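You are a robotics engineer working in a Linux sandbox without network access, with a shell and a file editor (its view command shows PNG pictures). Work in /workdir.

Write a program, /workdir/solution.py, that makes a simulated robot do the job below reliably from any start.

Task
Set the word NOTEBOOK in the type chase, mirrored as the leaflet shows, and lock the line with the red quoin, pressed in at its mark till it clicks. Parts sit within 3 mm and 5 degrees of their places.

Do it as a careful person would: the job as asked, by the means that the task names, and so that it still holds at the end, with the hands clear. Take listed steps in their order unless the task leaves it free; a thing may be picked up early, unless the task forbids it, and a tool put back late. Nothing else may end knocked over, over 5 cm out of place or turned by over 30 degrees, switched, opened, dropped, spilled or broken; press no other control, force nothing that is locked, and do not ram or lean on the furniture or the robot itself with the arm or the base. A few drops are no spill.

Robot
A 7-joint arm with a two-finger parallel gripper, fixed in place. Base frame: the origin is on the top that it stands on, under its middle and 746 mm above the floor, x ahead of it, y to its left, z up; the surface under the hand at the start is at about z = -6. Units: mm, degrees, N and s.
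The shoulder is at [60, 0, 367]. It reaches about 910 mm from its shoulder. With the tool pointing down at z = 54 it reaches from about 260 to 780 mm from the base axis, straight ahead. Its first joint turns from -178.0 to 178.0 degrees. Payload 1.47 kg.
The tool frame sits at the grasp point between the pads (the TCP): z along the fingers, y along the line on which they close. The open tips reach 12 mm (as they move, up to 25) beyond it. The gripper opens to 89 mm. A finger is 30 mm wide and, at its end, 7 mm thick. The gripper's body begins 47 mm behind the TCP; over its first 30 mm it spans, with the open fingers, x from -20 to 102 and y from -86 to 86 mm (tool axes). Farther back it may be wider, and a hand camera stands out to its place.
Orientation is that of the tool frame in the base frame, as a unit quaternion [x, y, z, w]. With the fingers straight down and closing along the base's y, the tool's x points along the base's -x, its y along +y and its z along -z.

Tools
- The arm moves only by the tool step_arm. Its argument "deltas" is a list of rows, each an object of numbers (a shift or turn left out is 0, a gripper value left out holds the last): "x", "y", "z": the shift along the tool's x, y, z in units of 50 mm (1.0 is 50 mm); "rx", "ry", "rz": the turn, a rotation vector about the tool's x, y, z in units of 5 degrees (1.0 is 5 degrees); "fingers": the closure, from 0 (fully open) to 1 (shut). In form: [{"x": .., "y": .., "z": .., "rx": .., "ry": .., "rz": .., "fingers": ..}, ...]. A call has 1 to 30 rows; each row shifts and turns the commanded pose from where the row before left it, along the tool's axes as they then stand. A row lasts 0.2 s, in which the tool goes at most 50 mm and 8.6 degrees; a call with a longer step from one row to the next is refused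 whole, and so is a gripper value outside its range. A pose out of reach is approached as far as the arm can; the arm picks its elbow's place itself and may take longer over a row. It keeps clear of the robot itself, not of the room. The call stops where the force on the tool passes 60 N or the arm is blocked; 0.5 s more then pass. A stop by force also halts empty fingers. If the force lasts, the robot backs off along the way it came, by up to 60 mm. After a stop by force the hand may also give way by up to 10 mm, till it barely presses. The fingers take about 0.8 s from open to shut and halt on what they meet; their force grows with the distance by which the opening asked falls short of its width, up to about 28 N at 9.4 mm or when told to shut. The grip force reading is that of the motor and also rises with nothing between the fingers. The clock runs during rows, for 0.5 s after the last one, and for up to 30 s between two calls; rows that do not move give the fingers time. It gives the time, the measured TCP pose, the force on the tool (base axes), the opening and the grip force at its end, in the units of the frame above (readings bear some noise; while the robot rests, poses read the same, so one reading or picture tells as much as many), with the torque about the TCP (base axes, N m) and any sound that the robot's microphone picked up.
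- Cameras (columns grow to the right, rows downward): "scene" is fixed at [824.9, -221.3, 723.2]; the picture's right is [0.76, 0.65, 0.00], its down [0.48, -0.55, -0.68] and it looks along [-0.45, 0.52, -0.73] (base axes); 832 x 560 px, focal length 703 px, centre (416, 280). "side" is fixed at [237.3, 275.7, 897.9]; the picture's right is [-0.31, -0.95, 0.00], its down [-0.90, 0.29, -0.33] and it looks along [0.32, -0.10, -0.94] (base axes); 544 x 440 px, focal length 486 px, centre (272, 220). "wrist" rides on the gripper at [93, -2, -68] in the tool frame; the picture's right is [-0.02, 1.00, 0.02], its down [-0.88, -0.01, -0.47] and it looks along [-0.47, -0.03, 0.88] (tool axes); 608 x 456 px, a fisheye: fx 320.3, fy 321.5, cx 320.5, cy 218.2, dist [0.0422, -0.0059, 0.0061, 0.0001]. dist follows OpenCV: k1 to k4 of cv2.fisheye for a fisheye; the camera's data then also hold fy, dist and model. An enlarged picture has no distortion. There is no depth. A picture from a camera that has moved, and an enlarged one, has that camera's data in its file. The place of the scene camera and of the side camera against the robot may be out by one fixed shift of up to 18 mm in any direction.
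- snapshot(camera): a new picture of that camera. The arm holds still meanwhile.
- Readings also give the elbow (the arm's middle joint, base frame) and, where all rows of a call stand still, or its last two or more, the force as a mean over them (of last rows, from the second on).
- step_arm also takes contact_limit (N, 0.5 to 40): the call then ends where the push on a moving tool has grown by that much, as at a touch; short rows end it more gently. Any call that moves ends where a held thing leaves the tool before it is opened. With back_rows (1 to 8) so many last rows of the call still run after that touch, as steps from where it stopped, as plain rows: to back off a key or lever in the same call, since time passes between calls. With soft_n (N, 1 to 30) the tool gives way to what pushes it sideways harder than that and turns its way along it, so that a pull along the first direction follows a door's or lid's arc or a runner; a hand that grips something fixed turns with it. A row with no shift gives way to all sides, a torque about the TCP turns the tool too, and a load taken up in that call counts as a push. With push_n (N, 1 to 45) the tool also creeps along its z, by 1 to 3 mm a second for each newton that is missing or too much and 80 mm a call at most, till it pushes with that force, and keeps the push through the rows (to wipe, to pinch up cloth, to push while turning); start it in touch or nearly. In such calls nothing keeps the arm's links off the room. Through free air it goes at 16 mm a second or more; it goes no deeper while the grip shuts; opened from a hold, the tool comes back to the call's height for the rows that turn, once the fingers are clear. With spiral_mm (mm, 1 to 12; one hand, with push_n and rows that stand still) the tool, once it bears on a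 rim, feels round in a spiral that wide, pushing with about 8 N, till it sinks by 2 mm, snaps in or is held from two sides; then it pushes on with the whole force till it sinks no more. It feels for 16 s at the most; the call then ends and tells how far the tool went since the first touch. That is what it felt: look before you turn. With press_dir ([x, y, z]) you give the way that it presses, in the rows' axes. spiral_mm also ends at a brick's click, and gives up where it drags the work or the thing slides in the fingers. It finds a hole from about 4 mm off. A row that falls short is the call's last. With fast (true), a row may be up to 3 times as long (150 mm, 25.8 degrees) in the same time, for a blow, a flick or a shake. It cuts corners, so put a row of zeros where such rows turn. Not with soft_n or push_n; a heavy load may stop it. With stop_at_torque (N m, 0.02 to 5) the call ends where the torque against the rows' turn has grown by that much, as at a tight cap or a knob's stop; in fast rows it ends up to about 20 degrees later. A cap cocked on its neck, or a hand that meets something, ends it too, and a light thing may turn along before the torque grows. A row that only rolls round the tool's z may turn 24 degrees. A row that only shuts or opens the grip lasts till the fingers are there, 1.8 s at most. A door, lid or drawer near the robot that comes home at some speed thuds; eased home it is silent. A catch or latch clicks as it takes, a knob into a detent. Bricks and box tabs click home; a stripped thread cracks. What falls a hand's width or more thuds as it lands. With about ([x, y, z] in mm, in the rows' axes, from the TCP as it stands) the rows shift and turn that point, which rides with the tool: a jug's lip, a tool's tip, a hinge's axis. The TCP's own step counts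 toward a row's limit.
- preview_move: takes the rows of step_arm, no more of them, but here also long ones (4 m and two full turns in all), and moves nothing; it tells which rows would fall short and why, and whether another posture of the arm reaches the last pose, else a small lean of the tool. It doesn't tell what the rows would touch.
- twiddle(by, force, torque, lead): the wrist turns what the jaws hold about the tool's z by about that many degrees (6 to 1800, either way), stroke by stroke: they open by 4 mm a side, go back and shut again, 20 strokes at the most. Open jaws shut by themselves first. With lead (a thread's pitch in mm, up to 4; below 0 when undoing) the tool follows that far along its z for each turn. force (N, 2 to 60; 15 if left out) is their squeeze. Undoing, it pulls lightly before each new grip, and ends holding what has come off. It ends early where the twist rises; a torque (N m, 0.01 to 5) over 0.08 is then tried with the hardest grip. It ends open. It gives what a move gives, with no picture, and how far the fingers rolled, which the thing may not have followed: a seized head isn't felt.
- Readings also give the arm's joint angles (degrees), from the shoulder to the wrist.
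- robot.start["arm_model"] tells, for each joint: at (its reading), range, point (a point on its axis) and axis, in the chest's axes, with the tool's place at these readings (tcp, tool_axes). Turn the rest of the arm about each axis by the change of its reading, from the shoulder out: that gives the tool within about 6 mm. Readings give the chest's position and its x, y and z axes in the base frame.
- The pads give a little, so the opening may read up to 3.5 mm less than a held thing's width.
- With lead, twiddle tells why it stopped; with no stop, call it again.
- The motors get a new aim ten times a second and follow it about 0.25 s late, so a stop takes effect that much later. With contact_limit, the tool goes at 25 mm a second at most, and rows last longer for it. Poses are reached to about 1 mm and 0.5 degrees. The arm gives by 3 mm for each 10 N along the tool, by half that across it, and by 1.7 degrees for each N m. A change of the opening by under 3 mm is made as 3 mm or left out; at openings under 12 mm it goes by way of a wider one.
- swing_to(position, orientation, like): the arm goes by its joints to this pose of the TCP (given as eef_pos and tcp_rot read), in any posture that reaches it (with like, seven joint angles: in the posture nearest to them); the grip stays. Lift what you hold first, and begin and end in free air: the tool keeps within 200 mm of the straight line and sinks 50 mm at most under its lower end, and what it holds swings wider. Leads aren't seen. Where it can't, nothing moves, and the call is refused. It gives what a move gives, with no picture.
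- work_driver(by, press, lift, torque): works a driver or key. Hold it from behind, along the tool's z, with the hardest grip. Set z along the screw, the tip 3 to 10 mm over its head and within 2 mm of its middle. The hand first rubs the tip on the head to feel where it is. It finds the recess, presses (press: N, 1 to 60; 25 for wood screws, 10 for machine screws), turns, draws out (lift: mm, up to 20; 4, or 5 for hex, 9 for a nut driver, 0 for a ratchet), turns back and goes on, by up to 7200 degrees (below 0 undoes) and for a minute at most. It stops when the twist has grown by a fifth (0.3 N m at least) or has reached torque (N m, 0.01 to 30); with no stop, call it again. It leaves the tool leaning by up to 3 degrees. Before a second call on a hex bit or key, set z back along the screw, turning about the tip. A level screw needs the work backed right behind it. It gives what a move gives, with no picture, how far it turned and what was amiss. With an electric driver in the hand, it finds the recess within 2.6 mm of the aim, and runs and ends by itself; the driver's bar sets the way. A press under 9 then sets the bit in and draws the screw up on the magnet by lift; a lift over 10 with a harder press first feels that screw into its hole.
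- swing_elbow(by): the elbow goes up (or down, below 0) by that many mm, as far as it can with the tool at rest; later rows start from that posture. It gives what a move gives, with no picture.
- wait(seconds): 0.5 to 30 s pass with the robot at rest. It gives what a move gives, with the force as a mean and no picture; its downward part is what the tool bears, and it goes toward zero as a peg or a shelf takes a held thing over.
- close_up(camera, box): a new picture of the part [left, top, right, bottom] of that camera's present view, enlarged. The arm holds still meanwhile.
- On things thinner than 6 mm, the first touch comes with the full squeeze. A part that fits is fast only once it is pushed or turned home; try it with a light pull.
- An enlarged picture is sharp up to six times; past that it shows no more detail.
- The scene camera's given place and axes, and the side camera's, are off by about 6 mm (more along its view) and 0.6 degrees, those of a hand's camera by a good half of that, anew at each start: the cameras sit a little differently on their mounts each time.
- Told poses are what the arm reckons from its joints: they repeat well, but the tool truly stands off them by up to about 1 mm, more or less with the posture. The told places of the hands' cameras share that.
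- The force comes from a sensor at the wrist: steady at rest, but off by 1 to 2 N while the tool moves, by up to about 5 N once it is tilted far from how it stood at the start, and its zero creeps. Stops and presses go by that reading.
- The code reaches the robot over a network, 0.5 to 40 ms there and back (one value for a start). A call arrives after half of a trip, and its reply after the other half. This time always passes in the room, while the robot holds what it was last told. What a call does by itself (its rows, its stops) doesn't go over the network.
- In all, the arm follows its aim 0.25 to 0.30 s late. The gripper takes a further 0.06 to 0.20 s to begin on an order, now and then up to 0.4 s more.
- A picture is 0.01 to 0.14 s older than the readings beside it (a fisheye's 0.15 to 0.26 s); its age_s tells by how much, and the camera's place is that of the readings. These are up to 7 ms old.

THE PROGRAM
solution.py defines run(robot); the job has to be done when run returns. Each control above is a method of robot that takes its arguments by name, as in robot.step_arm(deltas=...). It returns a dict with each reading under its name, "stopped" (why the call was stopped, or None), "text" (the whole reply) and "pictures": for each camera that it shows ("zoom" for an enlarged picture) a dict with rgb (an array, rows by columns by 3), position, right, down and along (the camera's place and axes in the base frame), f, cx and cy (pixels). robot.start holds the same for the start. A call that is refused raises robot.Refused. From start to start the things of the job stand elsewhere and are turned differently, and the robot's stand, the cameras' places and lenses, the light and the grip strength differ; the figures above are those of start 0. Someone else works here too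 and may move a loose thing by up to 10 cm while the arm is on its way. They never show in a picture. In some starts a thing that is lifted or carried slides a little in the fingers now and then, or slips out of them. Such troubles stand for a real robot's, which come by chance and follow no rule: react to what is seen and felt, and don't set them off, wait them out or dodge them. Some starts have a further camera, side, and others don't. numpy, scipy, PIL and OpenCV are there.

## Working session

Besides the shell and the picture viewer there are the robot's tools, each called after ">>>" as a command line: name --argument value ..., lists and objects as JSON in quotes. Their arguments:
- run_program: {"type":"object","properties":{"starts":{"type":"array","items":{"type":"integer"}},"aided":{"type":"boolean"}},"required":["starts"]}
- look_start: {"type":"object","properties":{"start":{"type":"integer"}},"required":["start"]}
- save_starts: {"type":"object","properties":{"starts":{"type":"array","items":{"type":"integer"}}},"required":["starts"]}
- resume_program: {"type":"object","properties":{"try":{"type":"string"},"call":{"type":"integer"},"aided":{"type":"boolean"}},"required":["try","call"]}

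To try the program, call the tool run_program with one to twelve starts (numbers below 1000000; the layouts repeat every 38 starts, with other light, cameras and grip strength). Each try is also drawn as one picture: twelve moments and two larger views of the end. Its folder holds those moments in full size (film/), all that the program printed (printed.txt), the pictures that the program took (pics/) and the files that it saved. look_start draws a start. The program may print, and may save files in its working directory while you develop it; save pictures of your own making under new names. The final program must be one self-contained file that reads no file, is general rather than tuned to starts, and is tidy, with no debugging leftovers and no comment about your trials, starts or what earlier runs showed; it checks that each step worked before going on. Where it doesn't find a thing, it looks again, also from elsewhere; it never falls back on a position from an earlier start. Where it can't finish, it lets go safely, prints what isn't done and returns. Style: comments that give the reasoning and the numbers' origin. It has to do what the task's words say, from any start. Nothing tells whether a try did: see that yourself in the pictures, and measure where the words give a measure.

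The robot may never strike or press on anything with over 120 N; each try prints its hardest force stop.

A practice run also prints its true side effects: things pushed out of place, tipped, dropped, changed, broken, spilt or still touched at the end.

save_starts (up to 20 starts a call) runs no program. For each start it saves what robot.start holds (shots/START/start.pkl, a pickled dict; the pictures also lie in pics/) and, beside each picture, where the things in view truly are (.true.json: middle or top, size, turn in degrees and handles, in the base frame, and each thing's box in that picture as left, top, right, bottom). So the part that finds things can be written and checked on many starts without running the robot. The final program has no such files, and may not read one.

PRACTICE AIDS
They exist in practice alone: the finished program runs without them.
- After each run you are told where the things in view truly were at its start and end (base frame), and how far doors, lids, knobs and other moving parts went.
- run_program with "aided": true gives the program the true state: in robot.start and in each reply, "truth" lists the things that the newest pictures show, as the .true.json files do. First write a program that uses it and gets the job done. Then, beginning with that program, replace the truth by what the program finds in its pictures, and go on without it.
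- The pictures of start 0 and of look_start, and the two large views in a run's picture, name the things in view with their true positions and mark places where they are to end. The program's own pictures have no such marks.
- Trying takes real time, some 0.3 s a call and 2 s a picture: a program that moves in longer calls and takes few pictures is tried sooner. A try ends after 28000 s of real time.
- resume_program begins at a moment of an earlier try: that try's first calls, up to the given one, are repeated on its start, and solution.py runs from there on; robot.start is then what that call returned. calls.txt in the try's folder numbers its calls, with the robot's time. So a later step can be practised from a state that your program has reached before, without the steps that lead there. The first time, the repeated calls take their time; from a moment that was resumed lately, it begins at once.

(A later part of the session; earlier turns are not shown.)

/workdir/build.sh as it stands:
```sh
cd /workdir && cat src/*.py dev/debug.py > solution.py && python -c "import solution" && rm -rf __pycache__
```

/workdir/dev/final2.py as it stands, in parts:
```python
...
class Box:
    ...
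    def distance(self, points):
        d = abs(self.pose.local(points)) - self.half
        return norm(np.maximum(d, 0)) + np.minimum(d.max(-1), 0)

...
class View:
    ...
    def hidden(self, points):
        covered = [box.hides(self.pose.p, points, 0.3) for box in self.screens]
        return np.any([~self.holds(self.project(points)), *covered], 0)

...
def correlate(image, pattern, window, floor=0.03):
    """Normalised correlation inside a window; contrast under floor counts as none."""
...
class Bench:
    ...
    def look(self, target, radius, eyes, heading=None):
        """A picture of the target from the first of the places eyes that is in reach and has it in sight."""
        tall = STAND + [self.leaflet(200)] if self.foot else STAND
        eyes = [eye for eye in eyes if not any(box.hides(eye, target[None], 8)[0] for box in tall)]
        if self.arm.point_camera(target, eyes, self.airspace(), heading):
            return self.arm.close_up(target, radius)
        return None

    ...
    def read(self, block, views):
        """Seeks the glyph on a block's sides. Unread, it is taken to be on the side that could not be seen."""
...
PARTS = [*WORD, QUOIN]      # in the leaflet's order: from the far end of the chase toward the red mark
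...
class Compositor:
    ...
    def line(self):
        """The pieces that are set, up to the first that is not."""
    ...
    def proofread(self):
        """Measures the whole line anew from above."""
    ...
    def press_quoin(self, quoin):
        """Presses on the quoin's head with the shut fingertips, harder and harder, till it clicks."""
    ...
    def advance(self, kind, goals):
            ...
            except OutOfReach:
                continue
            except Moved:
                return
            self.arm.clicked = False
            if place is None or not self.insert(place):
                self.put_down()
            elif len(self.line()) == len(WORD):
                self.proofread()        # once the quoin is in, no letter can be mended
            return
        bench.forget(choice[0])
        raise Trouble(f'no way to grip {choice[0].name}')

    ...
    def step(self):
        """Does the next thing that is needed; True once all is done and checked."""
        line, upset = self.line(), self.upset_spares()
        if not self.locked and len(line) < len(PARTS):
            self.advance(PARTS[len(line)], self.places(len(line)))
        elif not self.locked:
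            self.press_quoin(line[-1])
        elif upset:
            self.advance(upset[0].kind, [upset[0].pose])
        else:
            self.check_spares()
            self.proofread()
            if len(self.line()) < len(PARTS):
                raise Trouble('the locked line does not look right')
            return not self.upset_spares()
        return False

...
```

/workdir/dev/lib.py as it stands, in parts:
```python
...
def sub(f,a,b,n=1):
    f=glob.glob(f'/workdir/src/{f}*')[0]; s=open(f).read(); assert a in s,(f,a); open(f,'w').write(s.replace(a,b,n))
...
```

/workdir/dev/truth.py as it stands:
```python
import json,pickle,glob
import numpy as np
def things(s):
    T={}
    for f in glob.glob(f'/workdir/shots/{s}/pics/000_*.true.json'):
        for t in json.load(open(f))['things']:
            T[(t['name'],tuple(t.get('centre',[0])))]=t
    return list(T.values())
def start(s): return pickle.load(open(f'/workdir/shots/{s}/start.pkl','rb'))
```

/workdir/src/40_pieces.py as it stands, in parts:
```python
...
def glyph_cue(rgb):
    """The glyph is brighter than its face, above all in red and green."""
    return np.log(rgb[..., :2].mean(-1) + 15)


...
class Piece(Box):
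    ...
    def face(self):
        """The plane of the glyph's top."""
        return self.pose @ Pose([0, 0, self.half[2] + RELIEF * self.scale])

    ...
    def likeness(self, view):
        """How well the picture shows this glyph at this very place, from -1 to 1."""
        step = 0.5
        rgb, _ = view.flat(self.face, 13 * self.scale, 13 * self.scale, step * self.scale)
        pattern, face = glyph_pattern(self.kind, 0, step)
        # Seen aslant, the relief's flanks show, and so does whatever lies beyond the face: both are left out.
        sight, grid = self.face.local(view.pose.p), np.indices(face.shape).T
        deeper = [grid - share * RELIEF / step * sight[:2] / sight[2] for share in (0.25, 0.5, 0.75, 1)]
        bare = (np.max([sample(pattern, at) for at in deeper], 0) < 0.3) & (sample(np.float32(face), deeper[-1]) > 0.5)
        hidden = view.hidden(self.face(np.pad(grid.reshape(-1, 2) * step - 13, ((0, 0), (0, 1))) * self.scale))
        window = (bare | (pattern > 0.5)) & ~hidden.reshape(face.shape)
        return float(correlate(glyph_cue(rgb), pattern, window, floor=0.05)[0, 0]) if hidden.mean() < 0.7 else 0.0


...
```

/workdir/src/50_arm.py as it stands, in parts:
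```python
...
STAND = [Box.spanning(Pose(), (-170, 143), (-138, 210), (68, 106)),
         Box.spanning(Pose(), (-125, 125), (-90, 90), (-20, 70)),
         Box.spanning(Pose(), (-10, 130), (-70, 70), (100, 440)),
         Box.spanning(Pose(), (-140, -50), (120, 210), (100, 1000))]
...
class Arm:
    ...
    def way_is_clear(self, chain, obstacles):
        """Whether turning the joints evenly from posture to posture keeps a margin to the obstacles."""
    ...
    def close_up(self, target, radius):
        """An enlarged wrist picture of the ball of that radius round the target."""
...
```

View /workdir/dev/a.jpg

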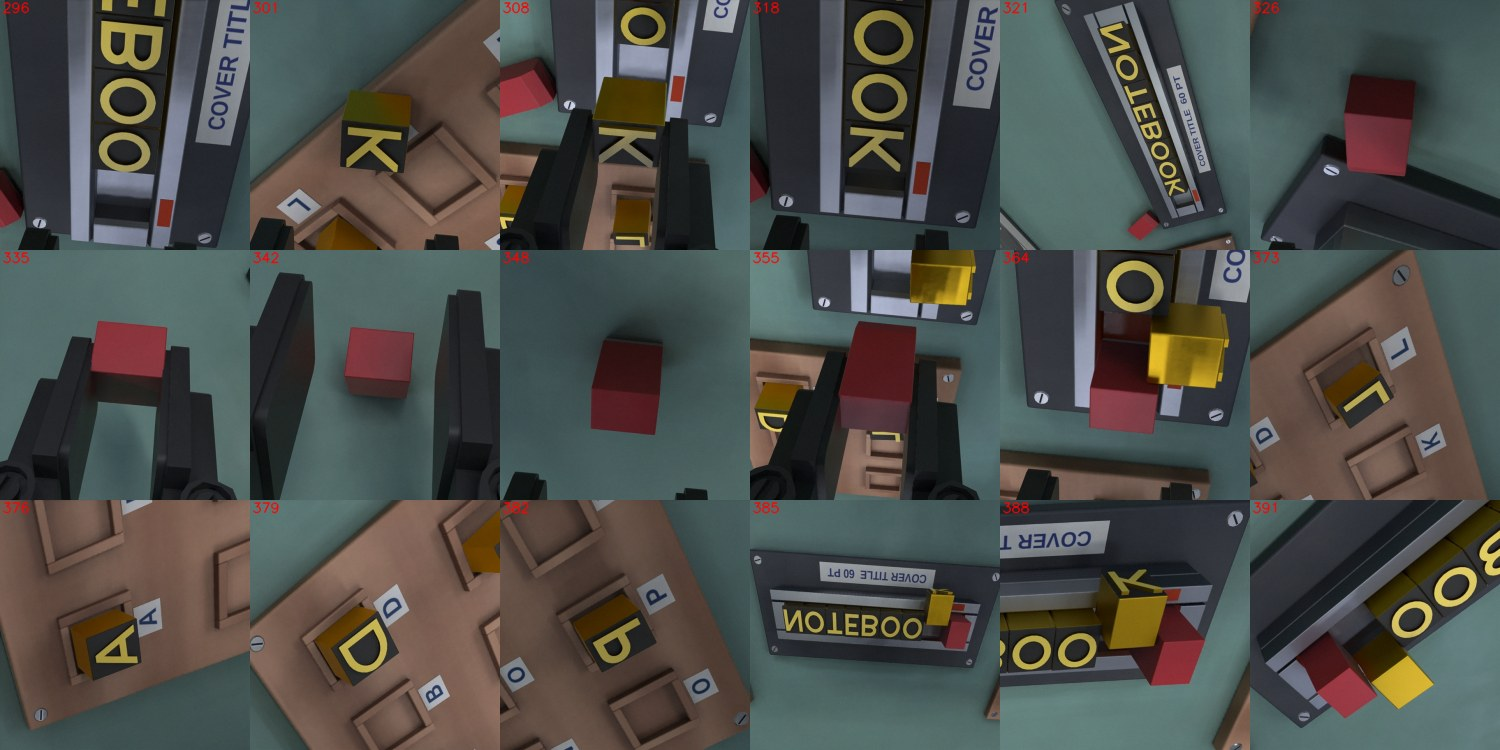

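```bash
cd /workdir && cat > solution.py <<'E'
import numpy as np, cv2
def run(robot):
    print({k:robot.start.get(k) for k in ('eef_pos','tcp_rot','wrist_force','opening','joint angles','stopped')})
    for cam in ('scene','side'):
        try: p=robot.snapshot(camera=cam)['pictures'][cam]
        except robot.Refused: continue
        d=np.array([434,150,50.])-p['position']; z=d@p['along']; u=p['cx']+p['f']*(d@p['right'])/z; v=p['cy']+p['f']*(d@p['down'])/z; r=130*p['f']/z
        q=robot.close_up(camera=cam,box=[int(max(u-r,0)),int(max(v-r,0)),int(u+r),int(v+r)])['pictures']['zoom']
        cv2.imwrite(f'my_{cam}.png',q['rgb'][:,:,::-1])
E
sed -n 1,135p src/50_arm.py
```

```text
# ------------------------------------------------------------------ the arm

FULL_OPENING = 89.0
TIP = 25.4              # the tips' reach beyond the TCP at the openings used here
PAD = 15.5              # half a finger's width, with half a millimetre to spare
# The robot's own stand as the fixed cameras show it: deck, foot, first link and mast.
STAND = [Box.spanning(Pose(), (-170, 143), (-138, 210), (68, 106)),
         Box.spanning(Pose(), (-125, 125), (-90, 90), (-20, 70)),
         Box.spanning(Pose(), (-10, 130), (-70, 70), (100, 440)),
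         Box.spanning(Pose(), (-140, -50), (120, 210), (100, 1000))]


class Trouble(Exception):
    """A step did not work out; the caller may look again and retry."""


class Refusal(Trouble):
    """The robot refused a call, and nothing moved."""


class OutOfReach(Trouble):
    """No grasp can be carried out on this piece as it lies."""


class Moved(Trouble):
    """The piece was found a little way off, so the plan has to be made anew."""


def awkwardness(q):
    """Grows as the elbow swings aside or folds up, and as the wrist twists or bends back toward the forearm."""
    excess = np.array([abs(q[:, 2]), q[:, 3] - 160, abs(q[:, 4]) - 95, -q[:, 5] - 10, abs(q[:, 6]) - 130])
    return np.maximum(excess, 0).T @ (1 / np.array([40, 8, 25, 25, 25]))


class Kinematics:
    """The arm's joints, from the model given at the start. Everything works on stacks of poses."""

    def __init__(self, start):
        model = start['arm_model']
        chest = Pose(start['chest position'], np.transpose(start['chest axes']))
        self.zero = np.array(model['at'])
        self.low, self.high = np.transpose(model['range'])
        self.points, self.axes = chest(model['point']), unit(model['axis'] @ chest.R.T)
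        self.tool = Pose(chest(model['tcp']), Rotation.from_quat(start['tcp_rot']).as_matrix())

    def forward(self, q):
        """Tool places and axes, and each joint's point and axis."""
        angles = np.radians(q - self.zero)[:, :, None, None]
        R, shift, points, axes = np.tile(np.eye(3), (len(q), 1, 1)), 0, [], []
        for j, (point, axis) in enumerate(zip(self.points, self.axes)):
            points.append(R @ point + shift)
            axes.append(R @ axis)
            K = np.cross(np.eye(3), axis)
            R = R @ (np.eye(3) + np.sin(angles[:, j]) * K + (1 - np.cos(angles[:, j])) * (K @ K))
            shift = points[-1] - R @ point
        return R @ self.tool.p + shift, R @ self.tool.R, np.stack(points, 1), np.stack(axes, 1)

    def descend(self, p, R, q, rounds=30):
        """Damped least squares from the postures q; keeps the elbow up and off the joints' ends."""
        q = np.array(np.broadcast_to(q, (len(p), 7)), float)
        spare = np.array([10, 8, 10, 4, 10, 6, 12])
        low, high = self.low + spare, self.high - spare
        low[3] = 32     # straighter than this, the arm has no reach left for corrections
        for _ in range(rounds):
            at, axes_now, points, axes = self.forward(q)
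            miss = np.hstack([(p - at) / 300, np.radians(spin_of(R @ axes_now.transpose(0, 2, 1)))])
            Jt = np.concatenate([np.cross(axes, at[:, None] - points) / 300, axes], 2)
            wish = np.clip(q, low, high)
            pull = 1.0 * (wish != q)
            wish[:, 2], pull[:, 2] = 0, 1e-3
            normal = Jt @ Jt.transpose(0, 2, 1) + (pull[:, None] + 2e-3) * np.eye(7)
            move = np.linalg.solve(normal, Jt @ miss[..., None] + (pull * np.radians(wish - q))[..., None])[..., 0]
            q += np.degrees(move) / np.maximum(1, abs(move).max(1, keepdims=True) / 0.5)
        return q, (norm(miss) < 0.008) & (abs(np.clip(q, low, high) - q).max(1) < 3) & (abs(q[:, 2]) < 60)

    def solve(self, p, R, now):
        """The handiest posture for each pose and its cost, which is infinite out of reach."""
        seeds = np.tile(np.array([now, [0, 30, 0, 120, 0, 50, 0], [0, 45, 0, 140, 0, -45, 0]])[:, None], (1, len(p), 1))
        seeds[:, :, 0] = np.degrees(np.arctan2(p[:, 1], p[:, 0] - self.points[0, 0])) - seeds[:, :, 2]
        seeds, goals, axes = seeds.reshape(-1, 7), np.tile(p, (3, 1)), np.tile(R, (3, 1, 1))
        rest = self.forward(seeds)[1].transpose(0, 2, 1) @ axes
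        roll = np.degrees(np.arctan2(rest[:, 1, 0] - rest[:, 0, 1], rest[:, 0, 0] + rest[:, 1, 1]))
        seeds[:, 6] = (seeds[:, 6] + roll + 180) % 360 - 180
        q, reached = self.descend(goals, axes, seeds)
        cost = np.where(reached, norm(q - now) / 200 + awkwardness(q), np.inf).reshape(3, -1)
        return q.reshape(3, -1, 7)[cost.argmin(0), np.arange(len(p))], cost.min(0)


def hand_boxes(narrowest, widest):
    """Middles and half sizes of cuboids round the hand while its opening stays in that range.

    From close-ups of the hand; all but the fingers have some 5 mm added.
    """
    inner, outer = narrowest / 2, widest / 2
    spans = [((-20, 20), (-outer - 23, outer + 23), (-47, -12)),                      # links
             ((-11, 11), (-64 - 0.6 * outer, 64 + 0.6 * outer), (-80, -26)),          # knuckles
             ((-28, 34), (-56, 56), (-100, -41)), ((-43, 43), (-60, 60), (-200, -100)),   # body
             ((-61, -28), (-26, 26), (-122, -72))]                                    # box on its back
    for side in (-1, 1):
        spans.append(((-PAD, PAD), sorted((side * inner, side * (outer + 7))), (-15, TIP)))
        spans.append(((-8, 8), sorted((side * inner, side * (outer + 14))), (-15, TIP - 7)))
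    spans = np.array(spans, float)
    return spans.mean(2), np.ptp(spans, axis=2) / 2


class Arm:
    """Moves the hand clear of the given obstacles and takes pictures with its camera."""

    def __init__(self, robot):
        self.robot, self.reading = robot, robot.start
        self.kinematics = Kinematics(robot.start)
        self.aim = self.tool            # rows count from the commanded pose, not the measured one
        self.lens = View(robot.start['pictures']['wrist'])
        self.bracket = self.tool.inverse() @ self.lens.told
        self.mount = np.zeros(6)
        self.load = None                # the Box in the fingers, in the tool's frame
        self.at_rest = True
        self.clicked = False

    @property
    def tool(self):
        return Pose(self.reading['eef_pos'], Rotation.from_quat(self.reading['tcp_rot']).as_matrix())

    @property
    def joints(self):
        return np.array(self.reading['joint angles'], float)

    @property
    def opening(self):
        return self.reading['opening']

    @property
    def gripping(self):
        return self.reading['grip_force'] > 4 and self.opening > 8
```

>>> resume_program --try "034_start5023" --call 329

```text
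start 5023: the program ran to its end; ended at 441 s after 4 calls; force stops 0; side effects: type quoin is still touched; picture: runs/035_start5023/film.png
truly, at the start (base frame, mm): letter n type middle [453.0, 312.0, 6.0], turned 78.0 degrees; letter o type middle [631.0, 309.0, 6.0], turned -133.0 degrees; letter t type middle [673.0, 5.0, 6.0], turned 146.0 degrees; letter e type middle [217.0, 135.0, 16.0], turned 4.0 degrees; letter b type middle [245.0, 275.0, 6.0], turned 157.0 degrees; letter o type middle [738.0, 270.0, 16.0], turned -15.0 degrees; letter o type middle [474.0, 226.0, 6.0], turned 78.0 degrees; letter k type middle [266.0, 109.0, 16.0], turned -134.0 degrees; locking quoin middle [385.0, 211.0, 3.0], turned -112.0 degrees; letter l type middle [310.0, 143.0, 18.0], turned 10.0 degrees; letter d type middle [309.0, 206.0, 17.0], turned 4.0 degrees; letter p type middle [694.0, 168.0, 18.0], turned 4.0 degrees; letter a type middle [213.0, 199.0, 17.0], turned 4.0 degrees; leaflet middle [449.0, 451.0, 122.0], turned 6.0 degrees
truly, at the end (base frame, mm): letter n type middle [543.0, 160.0, 27.0], turned -176.0 degrees; letter o type middle [467.0, 155.0, 27.0], turned -176.0 degrees; letter t type middle [510.0, 157.0, 27.0], turned 4.0 degrees; letter e type middle [497.0, 157.0, 27.0], turned 4.0 degrees; letter b type middle [483.0, 156.0, 27.0], turned 4.0 degrees; letter o type middle [450.0, 153.0, 27.0], turned -176.0 degrees; letter o type middle [526.0, 159.0, 27.0], turned -176.0 degrees; letter k type middle [433.0, 152.0, 27.0], turned 4.0 degrees; locking quoin middle [386.0, 211.0, 3.0], turned -26.0 degrees; letter d type middle [309.0, 206.0, 17.0], turned 4.0 degrees; letter l type middle [310.0, 143.0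, 18.0], turned 10.0 degrees; letter a type middle [213.0, 199.0, 17.0], turned 4.0 degrees; leaflet middle [449.0, 451.0, 122.0], turned 6.0 degrees; letter p type middle [694.0, 168.0, 18.0], turned 4.0 degrees
{'eef_pos': [381.6, 219.1, 27.6], 'tcp_rot': [0.498, 0.84, -0.109, 0.186], 'wrist_force': [-0.3, -0.2, 0.3], 'opening': 19.2, 'joint angles': [43.6, 31.2, -1.8, 134.1, -50.5, 30.8, -29.2], 'stopped': None}
```

>>> resume_program --try "034_start5023" --call 331

```text
start 5023: the program ran to its end; ended at 444 s after 4 calls; force stops 0; side effects: type quoin is still touched; picture: runs/036_start5023/film.png
truly, at the start (base frame, mm): letter n type middle [453.0, 312.0, 6.0], turned 78.0 degrees; letter o type middle [631.0, 309.0, 6.0], turned -133.0 degrees; letter t type middle [673.0, 5.0, 6.0], turned 146.0 degrees; letter e type middle [217.0, 135.0, 16.0], turned 4.0 degrees; letter b type middle [245.0, 275.0, 6.0], turned 157.0 degrees; letter o type middle [738.0, 270.0, 16.0], turned -15.0 degrees; letter o type middle [474.0, 226.0, 6.0], turned 78.0 degrees; letter k type middle [266.0, 109.0, 16.0], turned -134.0 degrees; locking quoin middle [385.0, 211.0, 3.0], turned -112.0 degrees; letter l type middle [310.0, 143.0, 18.0], turned 10.0 degrees; letter d type middle [309.0, 206.0, 17.0], turned 4.0 degrees; letter p type middle [694.0, 168.0, 18.0], turned 4.0 degrees; letter a type middle [213.0, 199.0, 17.0], turned 4.0 degrees; leaflet middle [449.0, 451.0, 122.0], turned 6.0 degrees
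truly, at the end (base frame, mm): letter n type middle [543.0, 160.0, 27.0], turned -176.0 degrees; letter o type middle [466.0, 154.0, 27.0], turned -175.0 degrees; letter t type middle [510.0, 157.0, 27.0], turned 4.0 degrees; letter e type middle [497.0, 157.0, 27.0], turned 4.0 degrees; letter b type middle [483.0, 156.0, 27.0], turned 5.0 degrees; letter o type middle [449.0, 153.0, 27.0], turned -175.0 degrees; letter o type middle [526.0, 159.0, 27.0], turned -176.0 degrees; letter k type middle [430.0, 136.0, 36.0], turned 7.0 degrees; locking quoin middle [402.0, 102.0, 89.0], turned 2.0 degrees; letter l type middle [310.0, 143.0, 18.0], turned 10.0 degrees; letter d type middle [309.0, 206.0, 17.0], turned 4.0 degrees; letter a type middle [213.0, 199.0, 17.0], turned 4.0 degrees; letter p type middle [694.0, 168.0, 18.0], turned 4.0 degrees; leaflet middle [449.0, 451.0, 122.0], turned 6.0 degrees
{'eef_pos': [416.0, 110.9, 109.9], 'tcp_rot': [0.418, 0.847, -0.298, -0.14], 'wrist_force': [-0.2, -0.2, -0.3], 'opening': 19.2, 'joint angles': [22.7, 32.1, 0.4, 113.3, -10.3, 72.3, -97.9], 'stopped': None}
```

```bash
cd /workdir && sed -n 135,305p src/50_arm.py; sed -n '326,336p;349,356p' runs/034_start5023/calls.txt | tr '\n' ';'
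```

```text
    @property
    def eye(self):
        """The camera in the tool's frame."""
        return self.bracket.nudged(self.mount)

    def call(self, name, **arguments):
        try:
            self.reading = getattr(self.robot, name)(**arguments)
        except self.robot.Refused as refusal:
            raise Refusal(f'{name} was refused: {refusal}') from None
        self.at_rest = name == 'wait'
        self.clicked |= bool(re.search(r'heard:.*(click|snap)', self.reading['text']))
        stopped = self.reading['stopped']
        if self.load and 'left the tool' in (stopped or ''):
            name, self.load, self.aim = self.load.name, None, self.tool
            raise Trouble(f'{name} slipped out of the fingers')
        return stopped

    # -------------------------------------------------------------- clearance

    def hand_gap(self, p, R, obstacles, openings=None, load=None):
        """Least gap between hand (and load) and the obstacles, for each tool pose; 30 means clear."""
        middles, halves = hand_boxes(*(openings or (self.opening, self.opening)))
        camera = self.eye([0, 0, -13])      # the middle of its 26 mm housing, on a stalk from the body
        balls = p[:, None] + np.array([camera, (camera + [35, 0, -120]) / 2]) @ R.transpose(0, 2, 1)
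        spine = p[:, None] + np.array([5, -50, -110, -170])[:, None] * R[:, None, :, 2]
        gap = np.full(len(p), 30.0)
        for box in obstacles:
            gap = np.minimum(gap, (box.distance(balls) - [26, 20]).min(1))
            near = np.flatnonzero((box.distance(spine).min(1) < 115) & (gap > -5))
            if len(near):
                gap[near] = np.minimum(gap[near], box.gap(p[near], R[near], middles, halves))
                if load:
                    gap[near] = np.minimum(gap[near], box.gap(p[near] + R[near] @ load.pose.p, R[near] @ load.pose.R,
                                                              np.zeros((1, 3)), load.half[None]))
        return gap

    def link_gap(self, q, obstacles):
        """The same for wrist and forearm, as balls round their joints; the robot minds its own stand."""
        p, R, points, axes = self.kinematics.forward(q)
        elbow, wrist = points[:, 3], points[:, 4]
        housings = [points[:, 6], p - 262 * R[:, :, 2], wrist + 40 * axes[:, 5], wrist - 40 * axes[:, 5]]
        balls = np.stack(housings + [wrist + (elbow - wrist) * k for k in (0, 0.25, 0.5, 0.75, 1)], 1)
        return np.min([(box.distance(balls) - [60, 62, 58, 58, 70, 85, 85, 80, 80]).min(1)
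                       for box in obstacles if box not in STAND], 0)

    def postures(self, p, R, obstacles):
        q, cost = self.kinematics.solve(p, R, self.joints)
        return q, np.where(self.link_gap(q, obstacles) > 10, cost, np.inf)

    def way_is_clear(self, chain, obstacles):
        """Whether turning the joints evenly from posture to posture keeps a margin to the obstacles."""
        share = np.linspace(0, 1, int(abs(np.diff(chain, axis=0)).max() / 1.5) + 3)[:, None]
        q = np.vstack([a + (b - a) * share for a, b in zip(chain, chain[1:])])
        p, R = self.kinematics.forward(q)[:2]
        # A swing that sags or bulges more than this would be replaced by one that the robot chooses itself.
        for leg in p.reshape(-1, len(share), 3):
            straight = leg[0] + (leg[-1] - leg[0]) * share
            if leg[:, 2].min() < straight[:, 2].min() - 35 or norm(leg - straight).max() > 150:
                return False
        gap = np.minimum(self.hand_gap(p, R, obstacles, load=self.load), self.link_gap(q, obstacles))
        # The ends may be close to something; in between the arm moves fast and strays farther from its path.
        wanted = np.minimum(min(gap[0], 12) + 0.1 * norm(p - p[0]), np.clip(gap[-1], 0, 12) + 0.1 * norm(p - p[-1]))
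        return (gap >= np.minimum(wanted, 28) - 1).all()

    def way_up(self, tool, upward, rise, obstacles, opening, load=None):
        """A clear straight move from tool that gains rise mm, or None. It slants where the stand's deck overhangs."""
        share = np.linspace(0, 1, 25)[:, None]
        R = np.tile(tool.R, (len(share), 1, 1))
        for slant in (0, 20, -20, 35, -35, 48, -48, 58, -58):
            way = spin(slant * tool.R[:, 1]) @ upward
            way *= rise / max(way[2], 0.3)
            gap = self.hand_gap(tool.p + share * way, R, obstacles, (opening, opening), load)
            if gap.min() > min(gap[0], 1) - 0.3 and gap[-1] > min(gap[0] + rise / 4, 8):
                return way
        return None

    # -------------------------------------------------------------- motion

    def swing(self, pose, q):
        """False if the robot finds no way there."""
        try:
            stopped = self.call('swing_to', position=pose.p.tolist(), like=q.tolist(),
                                orientation=Rotation.from_matrix(pose.R).as_quat().tolist())
        except Refusal:
            return False
        self.aim = pose
        if stopped or norm(self.tool.p - pose.p) > 5:
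            self.aim = self.tool
            raise Trouble(f'a swing ended early: {stopped}')
        return True

    def routes(self, goal, q, obstacles):
        """Clear ways to the goal, each a list of stations (pose, posture): direct, over things, round them."""
        start, here = self.joints, self.tool.p
        if self.way_is_clear([start, q], obstacles):
            yield [(goal, q)]
        over = itertools.product([0], (110, 160, 230, 320), ([0.5], [0], [1], [0, 1], [0, 0.33, 0.67, 1]))
        around = itertools.product(turn('z', range(0, 360, 90)) @ [100, 0, 0], (110, 230), ([0.5], [0, 1]))
        for aside, height, shares in itertools.chain(over, around):
            seeds = start + np.outer(shares, q - start)
            on_arc, R = self.kinematics.forward(seeds)[:2]
            for p in (here + np.outer(shares, goal.p - here) + aside, on_arc + aside):
                p[:, 2] = np.maximum(p[:, 2], height)
                radius, reach = norm(p[:, :2])[:, None], (170 + height / 2, 920 - height * 1.2)
                p[:, :2] *= np.clip(radius, *reach) / radius
                between, reached = self.kinematics.descend(p, R, seeds)
                if reached.all() and self.way_is_clear([start, *between, q], obstacles):
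                    yield [*zip(map(Pose, p, R), between), (goal, q)]

    def travel(self, goal, obstacles):
        """Swings to the goal; False if there is no clear way that the robot accepts."""
        p, R, before = goal.p[None], goal.R[None], self.reading
        q, cost = self.postures(p, R, obstacles)
        if np.isfinite(cost[0]) and self.hand_gap(p, R, obstacles, load=self.load)[0] > 0:
            for stations in itertools.islice(self.routes(goal, q[0], obstacles), 2):
                if all(self.swing(*station) for station in stations):
                    return True
                if self.reading is not before:
                    break
        return False

    def rows(self, waypoints, stride):
        """Rows of step_arm along straight lines through the waypoints, stride mm each at most."""
        rows, pose = [], self.aim
        for goal in waypoints:
            twist = spin_of(pose.R.T @ goal.R)
            n = int(max(norm(goal.p - pose.p) / stride, norm(twist) / 6)) + 1
            for i in range(n):
                shift = (goal.p - pose.p) @ pose.R @ spin(twist * i / n)
                rows.append(dict(zip(('x', 'y', 'z', 'rx', 'ry', 'rz'), (np.r_[shift / 50, twist / 5] / n).tolist())))
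            pose = goal
        return rows

    def can_follow(self, waypoints):
        return 'fall short' not in self.robot.preview_move(deltas=self.rows(waypoints, 12))['text']

    def slide(self, goal, stride=15, **options):
        """Goes straight to the goal; gives why it stopped early, or None."""
        start, rows = self.aim, self.rows([goal], stride)
        for i in range(0, len(rows), 30):
            stopped = self.call('step_arm', deltas=rows[i:i + 30], **options)
            if stopped:
                way = goal.p - start.p
                share = np.clip((self.tool.p - start.p) @ way / (way @ way + 1e-9), 0, 1)
                self.aim = Pose(start.p + share * way, start.R @ spin(share * spin_of(start.R.T @ goal.R)))
                if norm(self.aim.p - self.tool.p) > 4:
                    self.aim = self.tool
                return stopped
        self.aim = goal
        return None

    def unwind(self):
        """Rises over all that is on the bench. A wrist rolled to its end forces the elbow aside: both are eased."""
        tool, roll = self.tool, self.joints[6] - np.clip(self.joints[6], -60, 60)
        self.slide(Pose([*tool.p[:2], max(tool.p[2], 340)], tool.R), 25)
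        if abs(self.joints[2]) > 30:
            self.slide(self.aim @ Pose(R=turn('z', -roll)))
            self.call('swing_elbow', by=300)

    def set_opening(self, width):
        self.call('step_arm', deltas=[{'fingers': float(np.clip(1 - width / FULL_OPENING, 0, 1))}])

    def settle(self):
        """Pictures lag by up to a quarter second and forces are steady only at rest."""
        if not self.at_rest:
            self.call('wait', seconds=0.5)

    # -------------------------------------------------------------- looking

326 436.4 s close_up;327 437.3 s step_arm;328 439.6 s step_arm;329 440.6 s step_arm;330 441.7 s step_arm;331 443.9 s swing_to;332 446.7 s swing_to;333 446.8 s preview_move;334 447.8 s wait;335 447.8 s close_up;336 448.7 s step_arm;349 466.8 s step_arm;350 469.0 s step_arm;351 470.1 s step_arm;352 471.8 s step_arm;353 475.6 s swing_to;354 476.6 s wait;355 476.6 s close_up;356 476.6 s preview_move;
```

```bash
cd /workdir && cat > solution.py <<'E'
def run(robot):
    print({k:robot.start.get(k) for k in ('eef_pos','tcp_rot','wrist_force','opening','joint angles','stopped')})
    r=robot.swing_to(position=[416.0,110.9,109.9],orientation=[0.418,0.847,-0.298,-0.14],like=[22.7,32.1,0.4,113.3,-10.3,72.3,-97.9])
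    print(r['text'])
E
ls runs/036_start5023 runs/036_start5023/film
```

```text
runs/036_start5023:
calls.txt
film
film.png
my_scene.png
my_side.png
pics
printed.txt
solution.py

runs/036_start5023/film:
00_440s.png
01_440s.png
02_440s.png
03_444s.png
04_444s.png
05_444s.png
06_444s.png
07_444s.png
08_444s.png
09_444s.png
10_444s.png
11_444s.png
```

>>> resume_program --try "034_start5023" --call 330

```text
start 5023: the program ran to its end; ended at 444 s after 1 calls; force stops 0; side effects: type quoin is still touched; picture: runs/037_start5023/film.png
truly, at the start (base frame, mm): letter n type middle [453.0, 312.0, 6.0], turned 78.0 degrees; letter o type middle [631.0, 309.0, 6.0], turned -133.0 degrees; letter t type middle [673.0, 5.0, 6.0], turned 146.0 degrees; letter e type middle [217.0, 135.0, 16.0], turned 4.0 degrees; letter b type middle [245.0, 275.0, 6.0], turned 157.0 degrees; letter o type middle [738.0, 270.0, 16.0], turned -15.0 degrees; letter o type middle [474.0, 226.0, 6.0], turned 78.0 degrees; letter k type middle [266.0, 109.0, 16.0], turned -134.0 degrees; locking quoin middle [385.0, 211.0, 3.0], turned -112.0 degrees; letter l type middle [310.0, 143.0, 18.0], turned 10.0 degrees; letter d type middle [309.0, 206.0, 17.0], turned 4.0 degrees; letter p type middle [694.0, 168.0, 18.0], turned 4.0 degrees; letter a type middle [213.0, 199.0, 17.0], turned 4.0 degrees; leaflet middle [449.0, 451.0, 122.0], turned 6.0 degrees
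truly, at the end (base frame, mm): letter n type middle [543.0, 160.0, 27.0], turned -176.0 degrees; letter o type middle [467.0, 154.0, 27.0], turned -175.0 degrees; letter t type middle [510.0, 157.0, 27.0], turned 4.0 degrees; letter e type middle [497.0, 157.0, 27.0], turned 4.0 degrees; letter b type middle [483.0, 156.0, 27.0], turned 5.0 degrees; letter o type middle [449.0, 153.0, 27.0], turned -175.0 degrees; letter o type middle [526.0, 159.0, 27.0], turned -176.0 degrees; letter k type middle [432.0, 137.0, 36.0], turned 6.0 degrees; locking quoin middle [402.0, 102.0, 90.0], turned 2.0 degrees; letter l type middle [310.0, 143.0, 18.0], turned 10.0 degrees; letter d type middle [309.0, 206.0, 17.0], turned 4.0 degrees; letter a type middle [213.0, 199.0, 17.0], turned 4.0 degrees; letter p type middle [694.0, 168.0, 18.0], turned 4.0 degrees; leaflet middle [449.0, 451.0, 122.0], turned 6.0 degrees
{'eef_pos': [381.5, 218.7, 56.4], 'tcp_rot': [0.498, 0.84, -0.109, 0.185], 'wrist_force': [-0.3, 0.0, 0.0], 'opening': 19.2, 'joint angles': [42.3, 25.7, 0.0, 136.1, -47.4, 33.7, -32.9], 'stopped': None}
time_s: 443.8
eef_pos: [416.6, 110.8, 110.0]
tcp_rot: [0.416, 0.848, -0.298, -0.141]
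wrist_force: [-0.2, -0.1, -0.2]
moment: [-0.01, -0.02, 0.01]
opening: 19.2
grip_force: 17.1
joint angles: [22.9, 32.2, 0.1, 113.0, -10.1, 72.5, -98.4]
elbow: [245.0, 77.9, 587.1]
chest position: [-0.0, -0.1, 367.0]
chest axes: [[1.0, 0.0, 0.0], [0.0, 1.0, 0.0], [0.0, 0.0, 1.0]]
```

```bash
cd /workdir/dev && cp ../src/50_arm.py old_arm.py && python - <<'E'
from lib import sub
sub('50','''            gap = np.minimum(gap, (box.distance(balls) - [26, 20]).min(1))
            near = np.flatnonzero((box.distance(spine).min(1) < 115) & (gap > -5))
''','''            # Poses that another obstacle has already ruled out need no closer look.
            near = np.flatnonzero((box.distance(spine).min(1) < 115) & (gap > -5))
            gap = np.minimum(gap, (box.distance(balls) - [26, 20]).min(1))
''')
sub('50','''                       for box in obstacles if box not in STAND], 0)''','''                       for box in obstacles if box not in STAND], 0, initial=30)''')
sub('50','''        # The ends may be close to something;''','''        if gap[0] < 0 and len(obstacles) > 1:       # starting within one obstacle's bounds must not mask the others
            return all(self.way_is_clear(chain, [box]) for box in obstacles)
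        # The ends may be close to something;''')
sub('40','''        window = (bare | (pattern > 0.5)) & ~hidden.reshape(face.shape)
        return float(correlate(glyph_cue(rgb), pattern, window, floor=0.05)[0, 0]) if hidden.mean() < 0.7 else 0.0
''','''        window = bare | (pattern > 0.5)
        in_sight = window & ~hidden.reshape(window.shape)
        if in_sight.sum() < 0.3 * window.sum():
            return 0.0
        return float(correlate(glyph_cue(rgb), pattern, in_sight, floor=0.05)[0, 0])
''')
sub('80','''                self.proofread()        # once the quoin is in, no letter can be mended
''','''                self.proofread()        # a letter is mended more easily before the quoin is in
''')
sub('80','''            self.press_quoin(line[-1])
''','''            self.proofread()        # the last chance to mend anything
            if len(self.line()) == len(PARTS):
                self.press_quoin(self.line()[-1])
''')
E
cd /workdir && sh build.sh && python - <<'E'
# test build: the old clearance code is kept, so that the recovery before pressing gets exercised
s=open('/workdir/solution.py').read()
old=open('/workdir/dev/old_arm.py').read(); new=open('/workdir/src/50_arm.py').read()
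assert new in s
open('/workdir/solution.py','w').write(s.replace(new,old))
E
```

```text
(no output)
```

>>> run_program --starts '[5023,5014]' --aided true

```text
start 5023: the program ran to its end; ended at 994 s after 755 calls; force stops 0; side effects: none; picture: runs/038_start5023/film.png
truly, at the start (base frame, mm): letter n type middle [453.0, 312.0, 6.0], turned 78.0 degrees; letter o type middle [631.0, 309.0, 6.0], turned -133.0 degrees; letter t type middle [673.0, 5.0, 6.0], turned 146.0 degrees; letter e type middle [217.0, 135.0, 16.0], turned 4.0 degrees; letter b type middle [245.0, 275.0, 6.0], turned 157.0 degrees; letter o type middle [738.0, 270.0, 16.0], turned -15.0 degrees; letter o type middle [474.0, 226.0, 6.0], turned 78.0 degrees; letter k type middle [266.0, 109.0, 16.0], turned -134.0 degrees; locking quoin middle [385.0, 211.0, 3.0], turned -112.0 degrees; letter l type middle [310.0, 143.0, 18.0], turned 10.0 degrees; letter d type middle [309.0, 206.0, 17.0], turned 4.0 degrees; letter p type middle [694.0, 168.0, 18.0], turned 4.0 degrees; letter a type middle [213.0, 199.0, 17.0], turned 4.0 degrees; leaflet middle [449.0, 451.0, 122.0], turned 6.0 degrees
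truly, at the end (base frame, mm): letter n type middle [543.0, 160.0, 27.0], turned -176.0 degrees; letter o type middle [467.0, 154.0, 27.0], turned -176.0 degrees; letter t type middle [510.0, 158.0, 27.0], turned 4.0 degrees; letter e type middle [497.0, 157.0, 27.0], turned 4.0 degrees; letter b type middle [483.0, 156.0, 27.0], turned 4.0 degrees; letter o type middle [450.0, 153.0, 27.0], turned -176.0 degrees; letter o type middle [526.0, 159.0, 27.0], turned 4.0 degrees; letter k type middle [433.0, 153.0, 27.0], turned 4.0 degrees; locking quoin middle [416.0, 151.0, 33.0], turned -176.0 degrees; letter d type middle [309.0, 206.0, 17.0], turned 4.0 degrees; letter l type middle [310.0, 143.0, 18.0], turned 10.0 degrees; leaflet middle [449.0, 451.0, 122.0], turned 6.0 degrees; letter a type middle [213.0, 199.0, 17.0], turned 4.0 degrees; letter p type middle [694.0, 168.0, 18.0], turned 4.0 degrees
Looking again: O is not where it was.
Looking again: the fingers met something on their way down.
Looking again: the fingers met something on their way down.
NOTEBOOK is set and the quoin has clicked home.

start 5014: the program ran to its end; ended at 773 s after 605 calls; force stops 0; side effects: none; picture: runs/038_start5014/film.png
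truly, at the start (base frame, mm): letter n type middle [375.0, -397.0, 9.0], turned 172.0 degrees; letter o type middle [444.0, -627.0, 9.0], turned 46.0 degrees; letter t type middle [274.0, -689.0, 5.0], turned 93.0 degrees; letter e type middle [289.0, -102.0, 19.0], turned -87.0 degrees; letter b type middle [456.0, -80.0, 9.0], turned 168.0 degrees; letter o type middle [393.0, -655.0, 19.0], turned -166.0 degrees; letter o type middle [328.0, -507.0, 19.0], turned 114.0 degrees; letter k type middle [328.0, -143.0, 19.0], turned 162.0 degrees; locking quoin middle [439.0, -310.0, 6.0], turned 5.0 degrees; letter l type middle [292.0, -199.0, 20.0], turned -89.0 degrees; letter d type middle [356.0, -198.0, 19.0], turned -89.0 degrees; letter p type middle [297.0, -584.0, 20.0], turned -84.0 degrees; letter a type middle [354.0, -102.0, 19.0], turned -89.0 degrees; leaflet middle [571.0, -379.0, 128.0], turned -90.0 degrees
truly, at the end (base frame, mm): letter n type middle [297.0, -433.0, 31.0], turned 91.0 degrees; letter o type middle [296.0, -352.0, 31.0], turned 91.0 degrees; letter t type middle [296.0, -399.0, 31.0], turned -89.0 degrees; letter e type middle [296.0, -384.0, 31.0], turned -89.0 degrees; letter b type middle [296.0, -370.0, 31.0], turned -89.0 degrees; letter o type middle [296.0, -334.0, 31.0], turned -89.0 degrees; letter o type middle [297.0, -415.0, 31.0], turned 91.0 degrees; letter k type middle [295.0, -316.0, 31.0], turned -89.0 degrees; locking quoin middle [295.0, -299.0, 37.0], turned -89.0 degrees; letter l type middle [292.0, -199.0, 20.0], turned -89.0 degrees; letter d type middle [356.0, -198.0, 19.0], turned -89.0 degrees; letter a type middle [354.0, -102.0, 19.0], turned -89.0 degrees; letter p type middle [297.0,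 -584.0, 20.0], turned -84.0 degrees; leaflet middle [571.0, -379.0, 128.0], turned -90.0 degrees
Looking again: O slipped out of the fingers.
Looking again: the fingers did not shut squarely on quoin.
NOTEBOOK is set and the quoin has clicked home.
```

```bash
cd /workdir && grep -B9 "TROUBLE in pick" runs/038_start5014/log.txt | grep -v "pic$\|wait" | tail -9 | cut -c1-190; echo; grep -B11 "TROUBLE in pick" runs/038_start5023/log.txt | grep -v "pic$\|wait\|swing"| cut -c1-190; grep "> pick\|> press\|> proof" runs/038_start5023/log.txt | tail -12 | cut -c1-100
```

```text
  #462 swing t591 [-52.2 121.2  48.6] F[-1.4  2.7 -0.5] o25.9 g0.1    [ -50.   28.   -2.  133.  103.   38. -153.]
  #464 step_ t592 [-52.2 121.1  48.6] F[-1.6  2.7 -0.6] o31.0 g0.0    
= again 466 1.0 quoin at [-54.  143.7 -24.2] yaw 121.6 tilt 90 d [-0.1 -0.4  0.1] TRUE quoin err [-0.9 -0.1 -0.6] tilt 90
  #467 step_ t593 [-52.2 120.3  36.7] F[-1.8  3.2 -0.8] o31.0 g0.0    
  #468 step_ t596 [-52.6 120.3  -0.9] F[-1.5  2.7 -0.3] o31.0 g0.1 {'contact_limit': 6}   
  #469 step_ t597 [-52.6 120.3  -0.9] F[-1.6  2.6 -0.4] o15.8 g0.1    
  #470 step_ t598 [-52.6 120.3  -1. ] F[-1.5  2.6 -0.4] o31.0 g0.0    
! TROUBLE in pick Trouble('the fingers did not shut squarely on quoin')

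  #168 step_ t244 [60.  -0.3 74.4] F[-0.3 -0.5  0. ] o25.0 g0.0    
= again 170 0.98 N at [62.1  0.4 -0.3] yaw 179.9 tilt 0 d [-1.   0.4 -0.1] TRUE n err [ 0.8 -0.3 -0.3] tilt 0
> pick O at [ -1.1  71.3 -20.7] yaw 74.6 tilt 0
= plan 96 cost 1.15 direct piece in tool [ 9.   0.  26.9] area [94.7] open 30.6 lean 0 skew 0 cpu 2.1
  #173 step_ t251 [ 1.2 80.2 56.1] F[-0.1 -0.3  0.1] o30.7 g0.0    
= again 175 0.02 O at [  1.3  62.7 -20.7] yaw 71.8 tilt 0 d [ 2.4 -8.5  0. ] TRUE o err [-54.9 -42.6   0.4] tilt 0
! TROUBLE in pick Trouble('O is not where it was')
--
< inspect O at [-30.1  -0.3  -0.2] yaw 3.1 tilt 0
= again 446 0.83 quoin at [-62.8   0.1   8.6] yaw 0.1 tilt 0 d [-0.1 -0.1 -0.1] TRUE quoin err [1.2 0.1 0.8] tilt 0
> pick quoin at [-62.8   0.1   8.6] yaw 0.1 tilt 0
= plan 96 cost 1.99 table piece in tool [-0.   0.  23.9] area [248.5] open 30.2 lean 0 skew 0 cpu 4.0
  #449 step_ t593 [-62.3   0.2  82.9] F[-0.6 -0.5  0. ] o30.4 g0.0    
= again 451 0.9 quoin at [-62.7   0.4   8.8] yaw 0.0 tilt 0 d [0.1 0.2 0.2] TRUE quoin err [1.4 0.3 0.9] tilt 0
  #452 step_ t595 [-62.8   0.1  70.7] F[-0.5 -0.5  0.1] o30.4 g0.0    
  #453 step_ t597 [-62.8   0.4  44.9] F[-1.1 -0.7  0.8] o30.4 g0.1 {'contact_limit': 6} stopped in row 7: the force on the tool changed by as much as was asked; the commanded pose now lies o
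! TROUBLE in pick Trouble('the fingers met something on their way down')
--
< inspect O at [-29.9  -0.   -0.4] yaw 177.8 tilt 0
< survey (['A', 'D', 'L', 'P', 'N', 'O', 'T', 'E', 'B', 'O', 'quoin', 'O'], [(array([383.2, 251.1, -30.3]), array([ 45.,  45., 260.])), (array([-47.1, -24.2, -17.3]), array([16., 16., 13.]))
> pick quoin at [-63.3  -0.    7.6] yaw 0.4 tilt 0
= plan 95 cost 2.01 table piece in tool [-0.   0.  28.4] area [233.6] open 25.9 lean 10 skew 0 cpu 5.1
  #545 step_ t724 [-62.8  -5.   85.4] F[-0.6 -0.5  0. ] o25.6 g0.1    
= again 547 1.0 quoin at [-62.9  -0.3   7.8] yaw -0.1 tilt 0 d [ 0.4 -0.3  0.2] TRUE quoin err [ 1.2 -0.3 -0.1] tilt 0
  #548 step_ t726 [-62.3  -6.1  73.3] F[-0.4 -0.4  0.1] o25.6 g0.1    
  #549 step_ t728 [-62.3  -4.9  47.3] F[-0.7 -0.1  1.7] o25.3 g0.1 {'contact_limit': 6} stopped in row 8: the force on the tool changed by as much as was asked; the commanded pose now lies o
! TROUBLE in pick Trouble('the fingers met something on their way down')
> pick quoin at [-62.8   0.1   8.6] yaw 0.1 tilt 0
> proofread
> pick quoin at [-63.3  -0.    7.6] yaw 0.4 tilt 0
> proofread
> pick K at [-46.5 -17.1   9.7] yaw 2.3 tilt 90
> pick quoin at [-63.3   0.1   7.7] yaw -179.8 tilt 0
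> pick K at [ -34.7 -159.9  -20.2] yaw 26.3 tilt 0
> proofread
> pick quoin at [-144.8 -210.2  -13.6] yaw 86.2 tilt 0
> proofread
> press_quoin quoin at [-62.9   0.1   8.5] yaw -179.5 tilt 0
> proofread
```

```bash
cd /workdir && grep "> pick quoin\|< inspect quoin" runs/038_start5014/log.txt | cut -c1-140; echo; awk '/= again 446/{f=1} f' runs/038_start5023/log.txt | grep "inspect\|= fit\|survey\|> pick\|load" | cut -c1-150 | head -50
```

```text
< inspect quoin at [-53.9 144.  -24.3] yaw -98.4 tilt 90
> pick quoin at [-53.9 144.  -24.3] yaw -98.4 tilt 90
< inspect quoin at [-118.7  127.6  -24.4] yaw -113.0 tilt 90
> pick quoin at [-118.7  127.6  -24.4] yaw -113.0 tilt 90
> pick quoin at [  36.8 -149.7  -14. ] yaw 179.1 tilt 0

> pick quoin at [-62.8   0.1   8.6] yaw 0.1 tilt 0
> survey 2
> inspect [-66.6   2.6   9.7] True
= fit 2 2 0.82 quoin at [-63.4   0.2   7.6] yaw 0.2 tilt 1 TRUE quoin err [ 0.6  0.1 -0.3] tilt 0
< inspect quoin at [-63.3  -0.    7.6] yaw 0.4 tilt 0
> inspect [-47.1 -24.2 -17.3] False
= fit 9 2 0.74 O at [-29.1  -0.    0.1] yaw 82.9 tilt 4 TRUE o err [1.8 0.1 0.2] tilt 0
= fit 12 2 0.95 O at [-30.2  -0.2  -0.1] yaw -176.3 tilt 0 TRUE o err [ 0.8 -0.1 -0.1] tilt 0
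= fit 4 3 0.29 L at [-46.6 -24.7  -4.5] yaw 7.3 tilt 4 TRUE k err [  0.5  -7.5 -13.5] tilt 90
= fit 4 4 0.29 L at [-55.7 -26.5   6.4] yaw 10.1 tilt 7 TRUE k err [-8.7 -9.3 -2.5] tilt 90
< inspect None
> inspect [-85.7 -39.  -17.3] False
= fit 4 2 0.46 L at [-74.6 -19.2 -10.9] yaw 89.4 tilt 4 TRUE quoin err [-10.5 -19.2 -17.9] tilt 0
= fit 4 3 0.43 L at [-75.8 -17.5 -11.4] yaw 88.7 tilt 8 TRUE quoin err [-11.7 -17.6 -18.3] tilt 0
= fit 4 4 0.45 L at [-74.4 -19.8 -11.4] yaw 88.5 tilt 3 TRUE quoin err [-10.3 -19.8 -18.4] tilt 0
< inspect None
> inspect [-19.3 -27.7 -17.3] False
= fit 1 2 0.96 O at [-30.1  -0.3  -0.4] yaw 4.4 tilt 1 TRUE o err [ 0.9 -0.1 -0.4] tilt 0
= fit 0 3 0.0 None 
= fit 0 4 0.0 None 
< inspect None
> inspect [-46.3  -7.9   9.7] False
= fit 4 2 0.46 L at [-56.5 -15.2   5.5] yaw 1.9 tilt 5 TRUE k err [-9.4  1.9 -3.4] tilt 90
= fit 10 3 0.81 O at [-30.   -0.2  -0.4] yaw 160.1 tilt 1 TRUE o err [ 1.   0.  -0.4] tilt 0
= fit 12 3 0.92 O at [-29.9  -0.1  -0.4] yaw 178.0 tilt 1 TRUE o err [ 1.1  0.  -0.4] tilt 0
< inspect O at [-29.9  -0.   -0.4] yaw 177.8 tilt 0
< survey (['A', 'D', 'L', 'P', 'N', 'O', 'T', 'E', 'B', 'O', 'quoin', 'O'], [(array([383.2, 251.1, -30.3]), array([ 45.,  45., 260.])), (array([-47.1,
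> pick quoin at [-63.3  -0.    7.6] yaw 0.4 tilt 0
> survey 3
> inspect [-67.1   3.4   9.7] True
= fit 2 2 0.94 quoin at [-63.3   0.2   7.7] yaw -179.9 tilt 0 TRUE quoin err [ 0.7  0.1 -0.2] tilt 0
< inspect quoin at [-63.3   0.1   7.7] yaw -179.8 tilt 0
> inspect [-59.3 -28.2 -17.3] False
= fit 4 2 0.32 L at [-54.  -27.4 -21.9] yaw -90.1 tilt 10 TRUE k err [ -6.8  -9.1 -30.8] tilt 90
= fit 4 3 0.4 L at [-52.1  -5.    5.7] yaw -86.1 tilt 9 TRUE quoin err [12.  -5.  -1.3] tilt 0
= fit 4 4 0.46 L at [-51.9  -4.8   5. ] yaw -86.5 tilt 3 TRUE quoin err [12.1 -4.8 -1.9] tilt 0
< inspect None
> inspect [-36.7 -28.8 -17.3] False
= fit 9 2 0.83 O at [-30.1  -0.4  -0.2] yaw 2.6 tilt 1 TRUE o err [ 0.9 -0.2 -0.2] tilt 0
= fit 12 2 0.84 O at [-29.9  -0.4  -0.3] yaw 2.8 tilt 2 TRUE o err [ 1.1 -0.2 -0.2] tilt 0
= fit 4 3 0.35 L at [-47.4 -24.9  -3.7] yaw 12.1 tilt 5 TRUE k err [ -0.2  -6.7 -12.6] tilt 90
= fit 4 4 0.26 L at [-57.  -26.3   5.6] yaw 7.1 tilt 2 TRUE k err [-9.8 -8.1 -3.4] tilt 90
< inspect None
> inspect [-93.7 -28.1 -17.3] False
= fit 0 2 0.0 None 
= fit 0 3 0.0 None 
= fit 0 4 0.0 None 
< inspect None
> inspect [-48.6 -10.9   9.7] False
= fit 4 2 0.48 L at [-55.4 -18.1   7.6] yaw 1.5 tilt 6 TRUE k err [-8.3  0.  -1.3] tilt 90
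```

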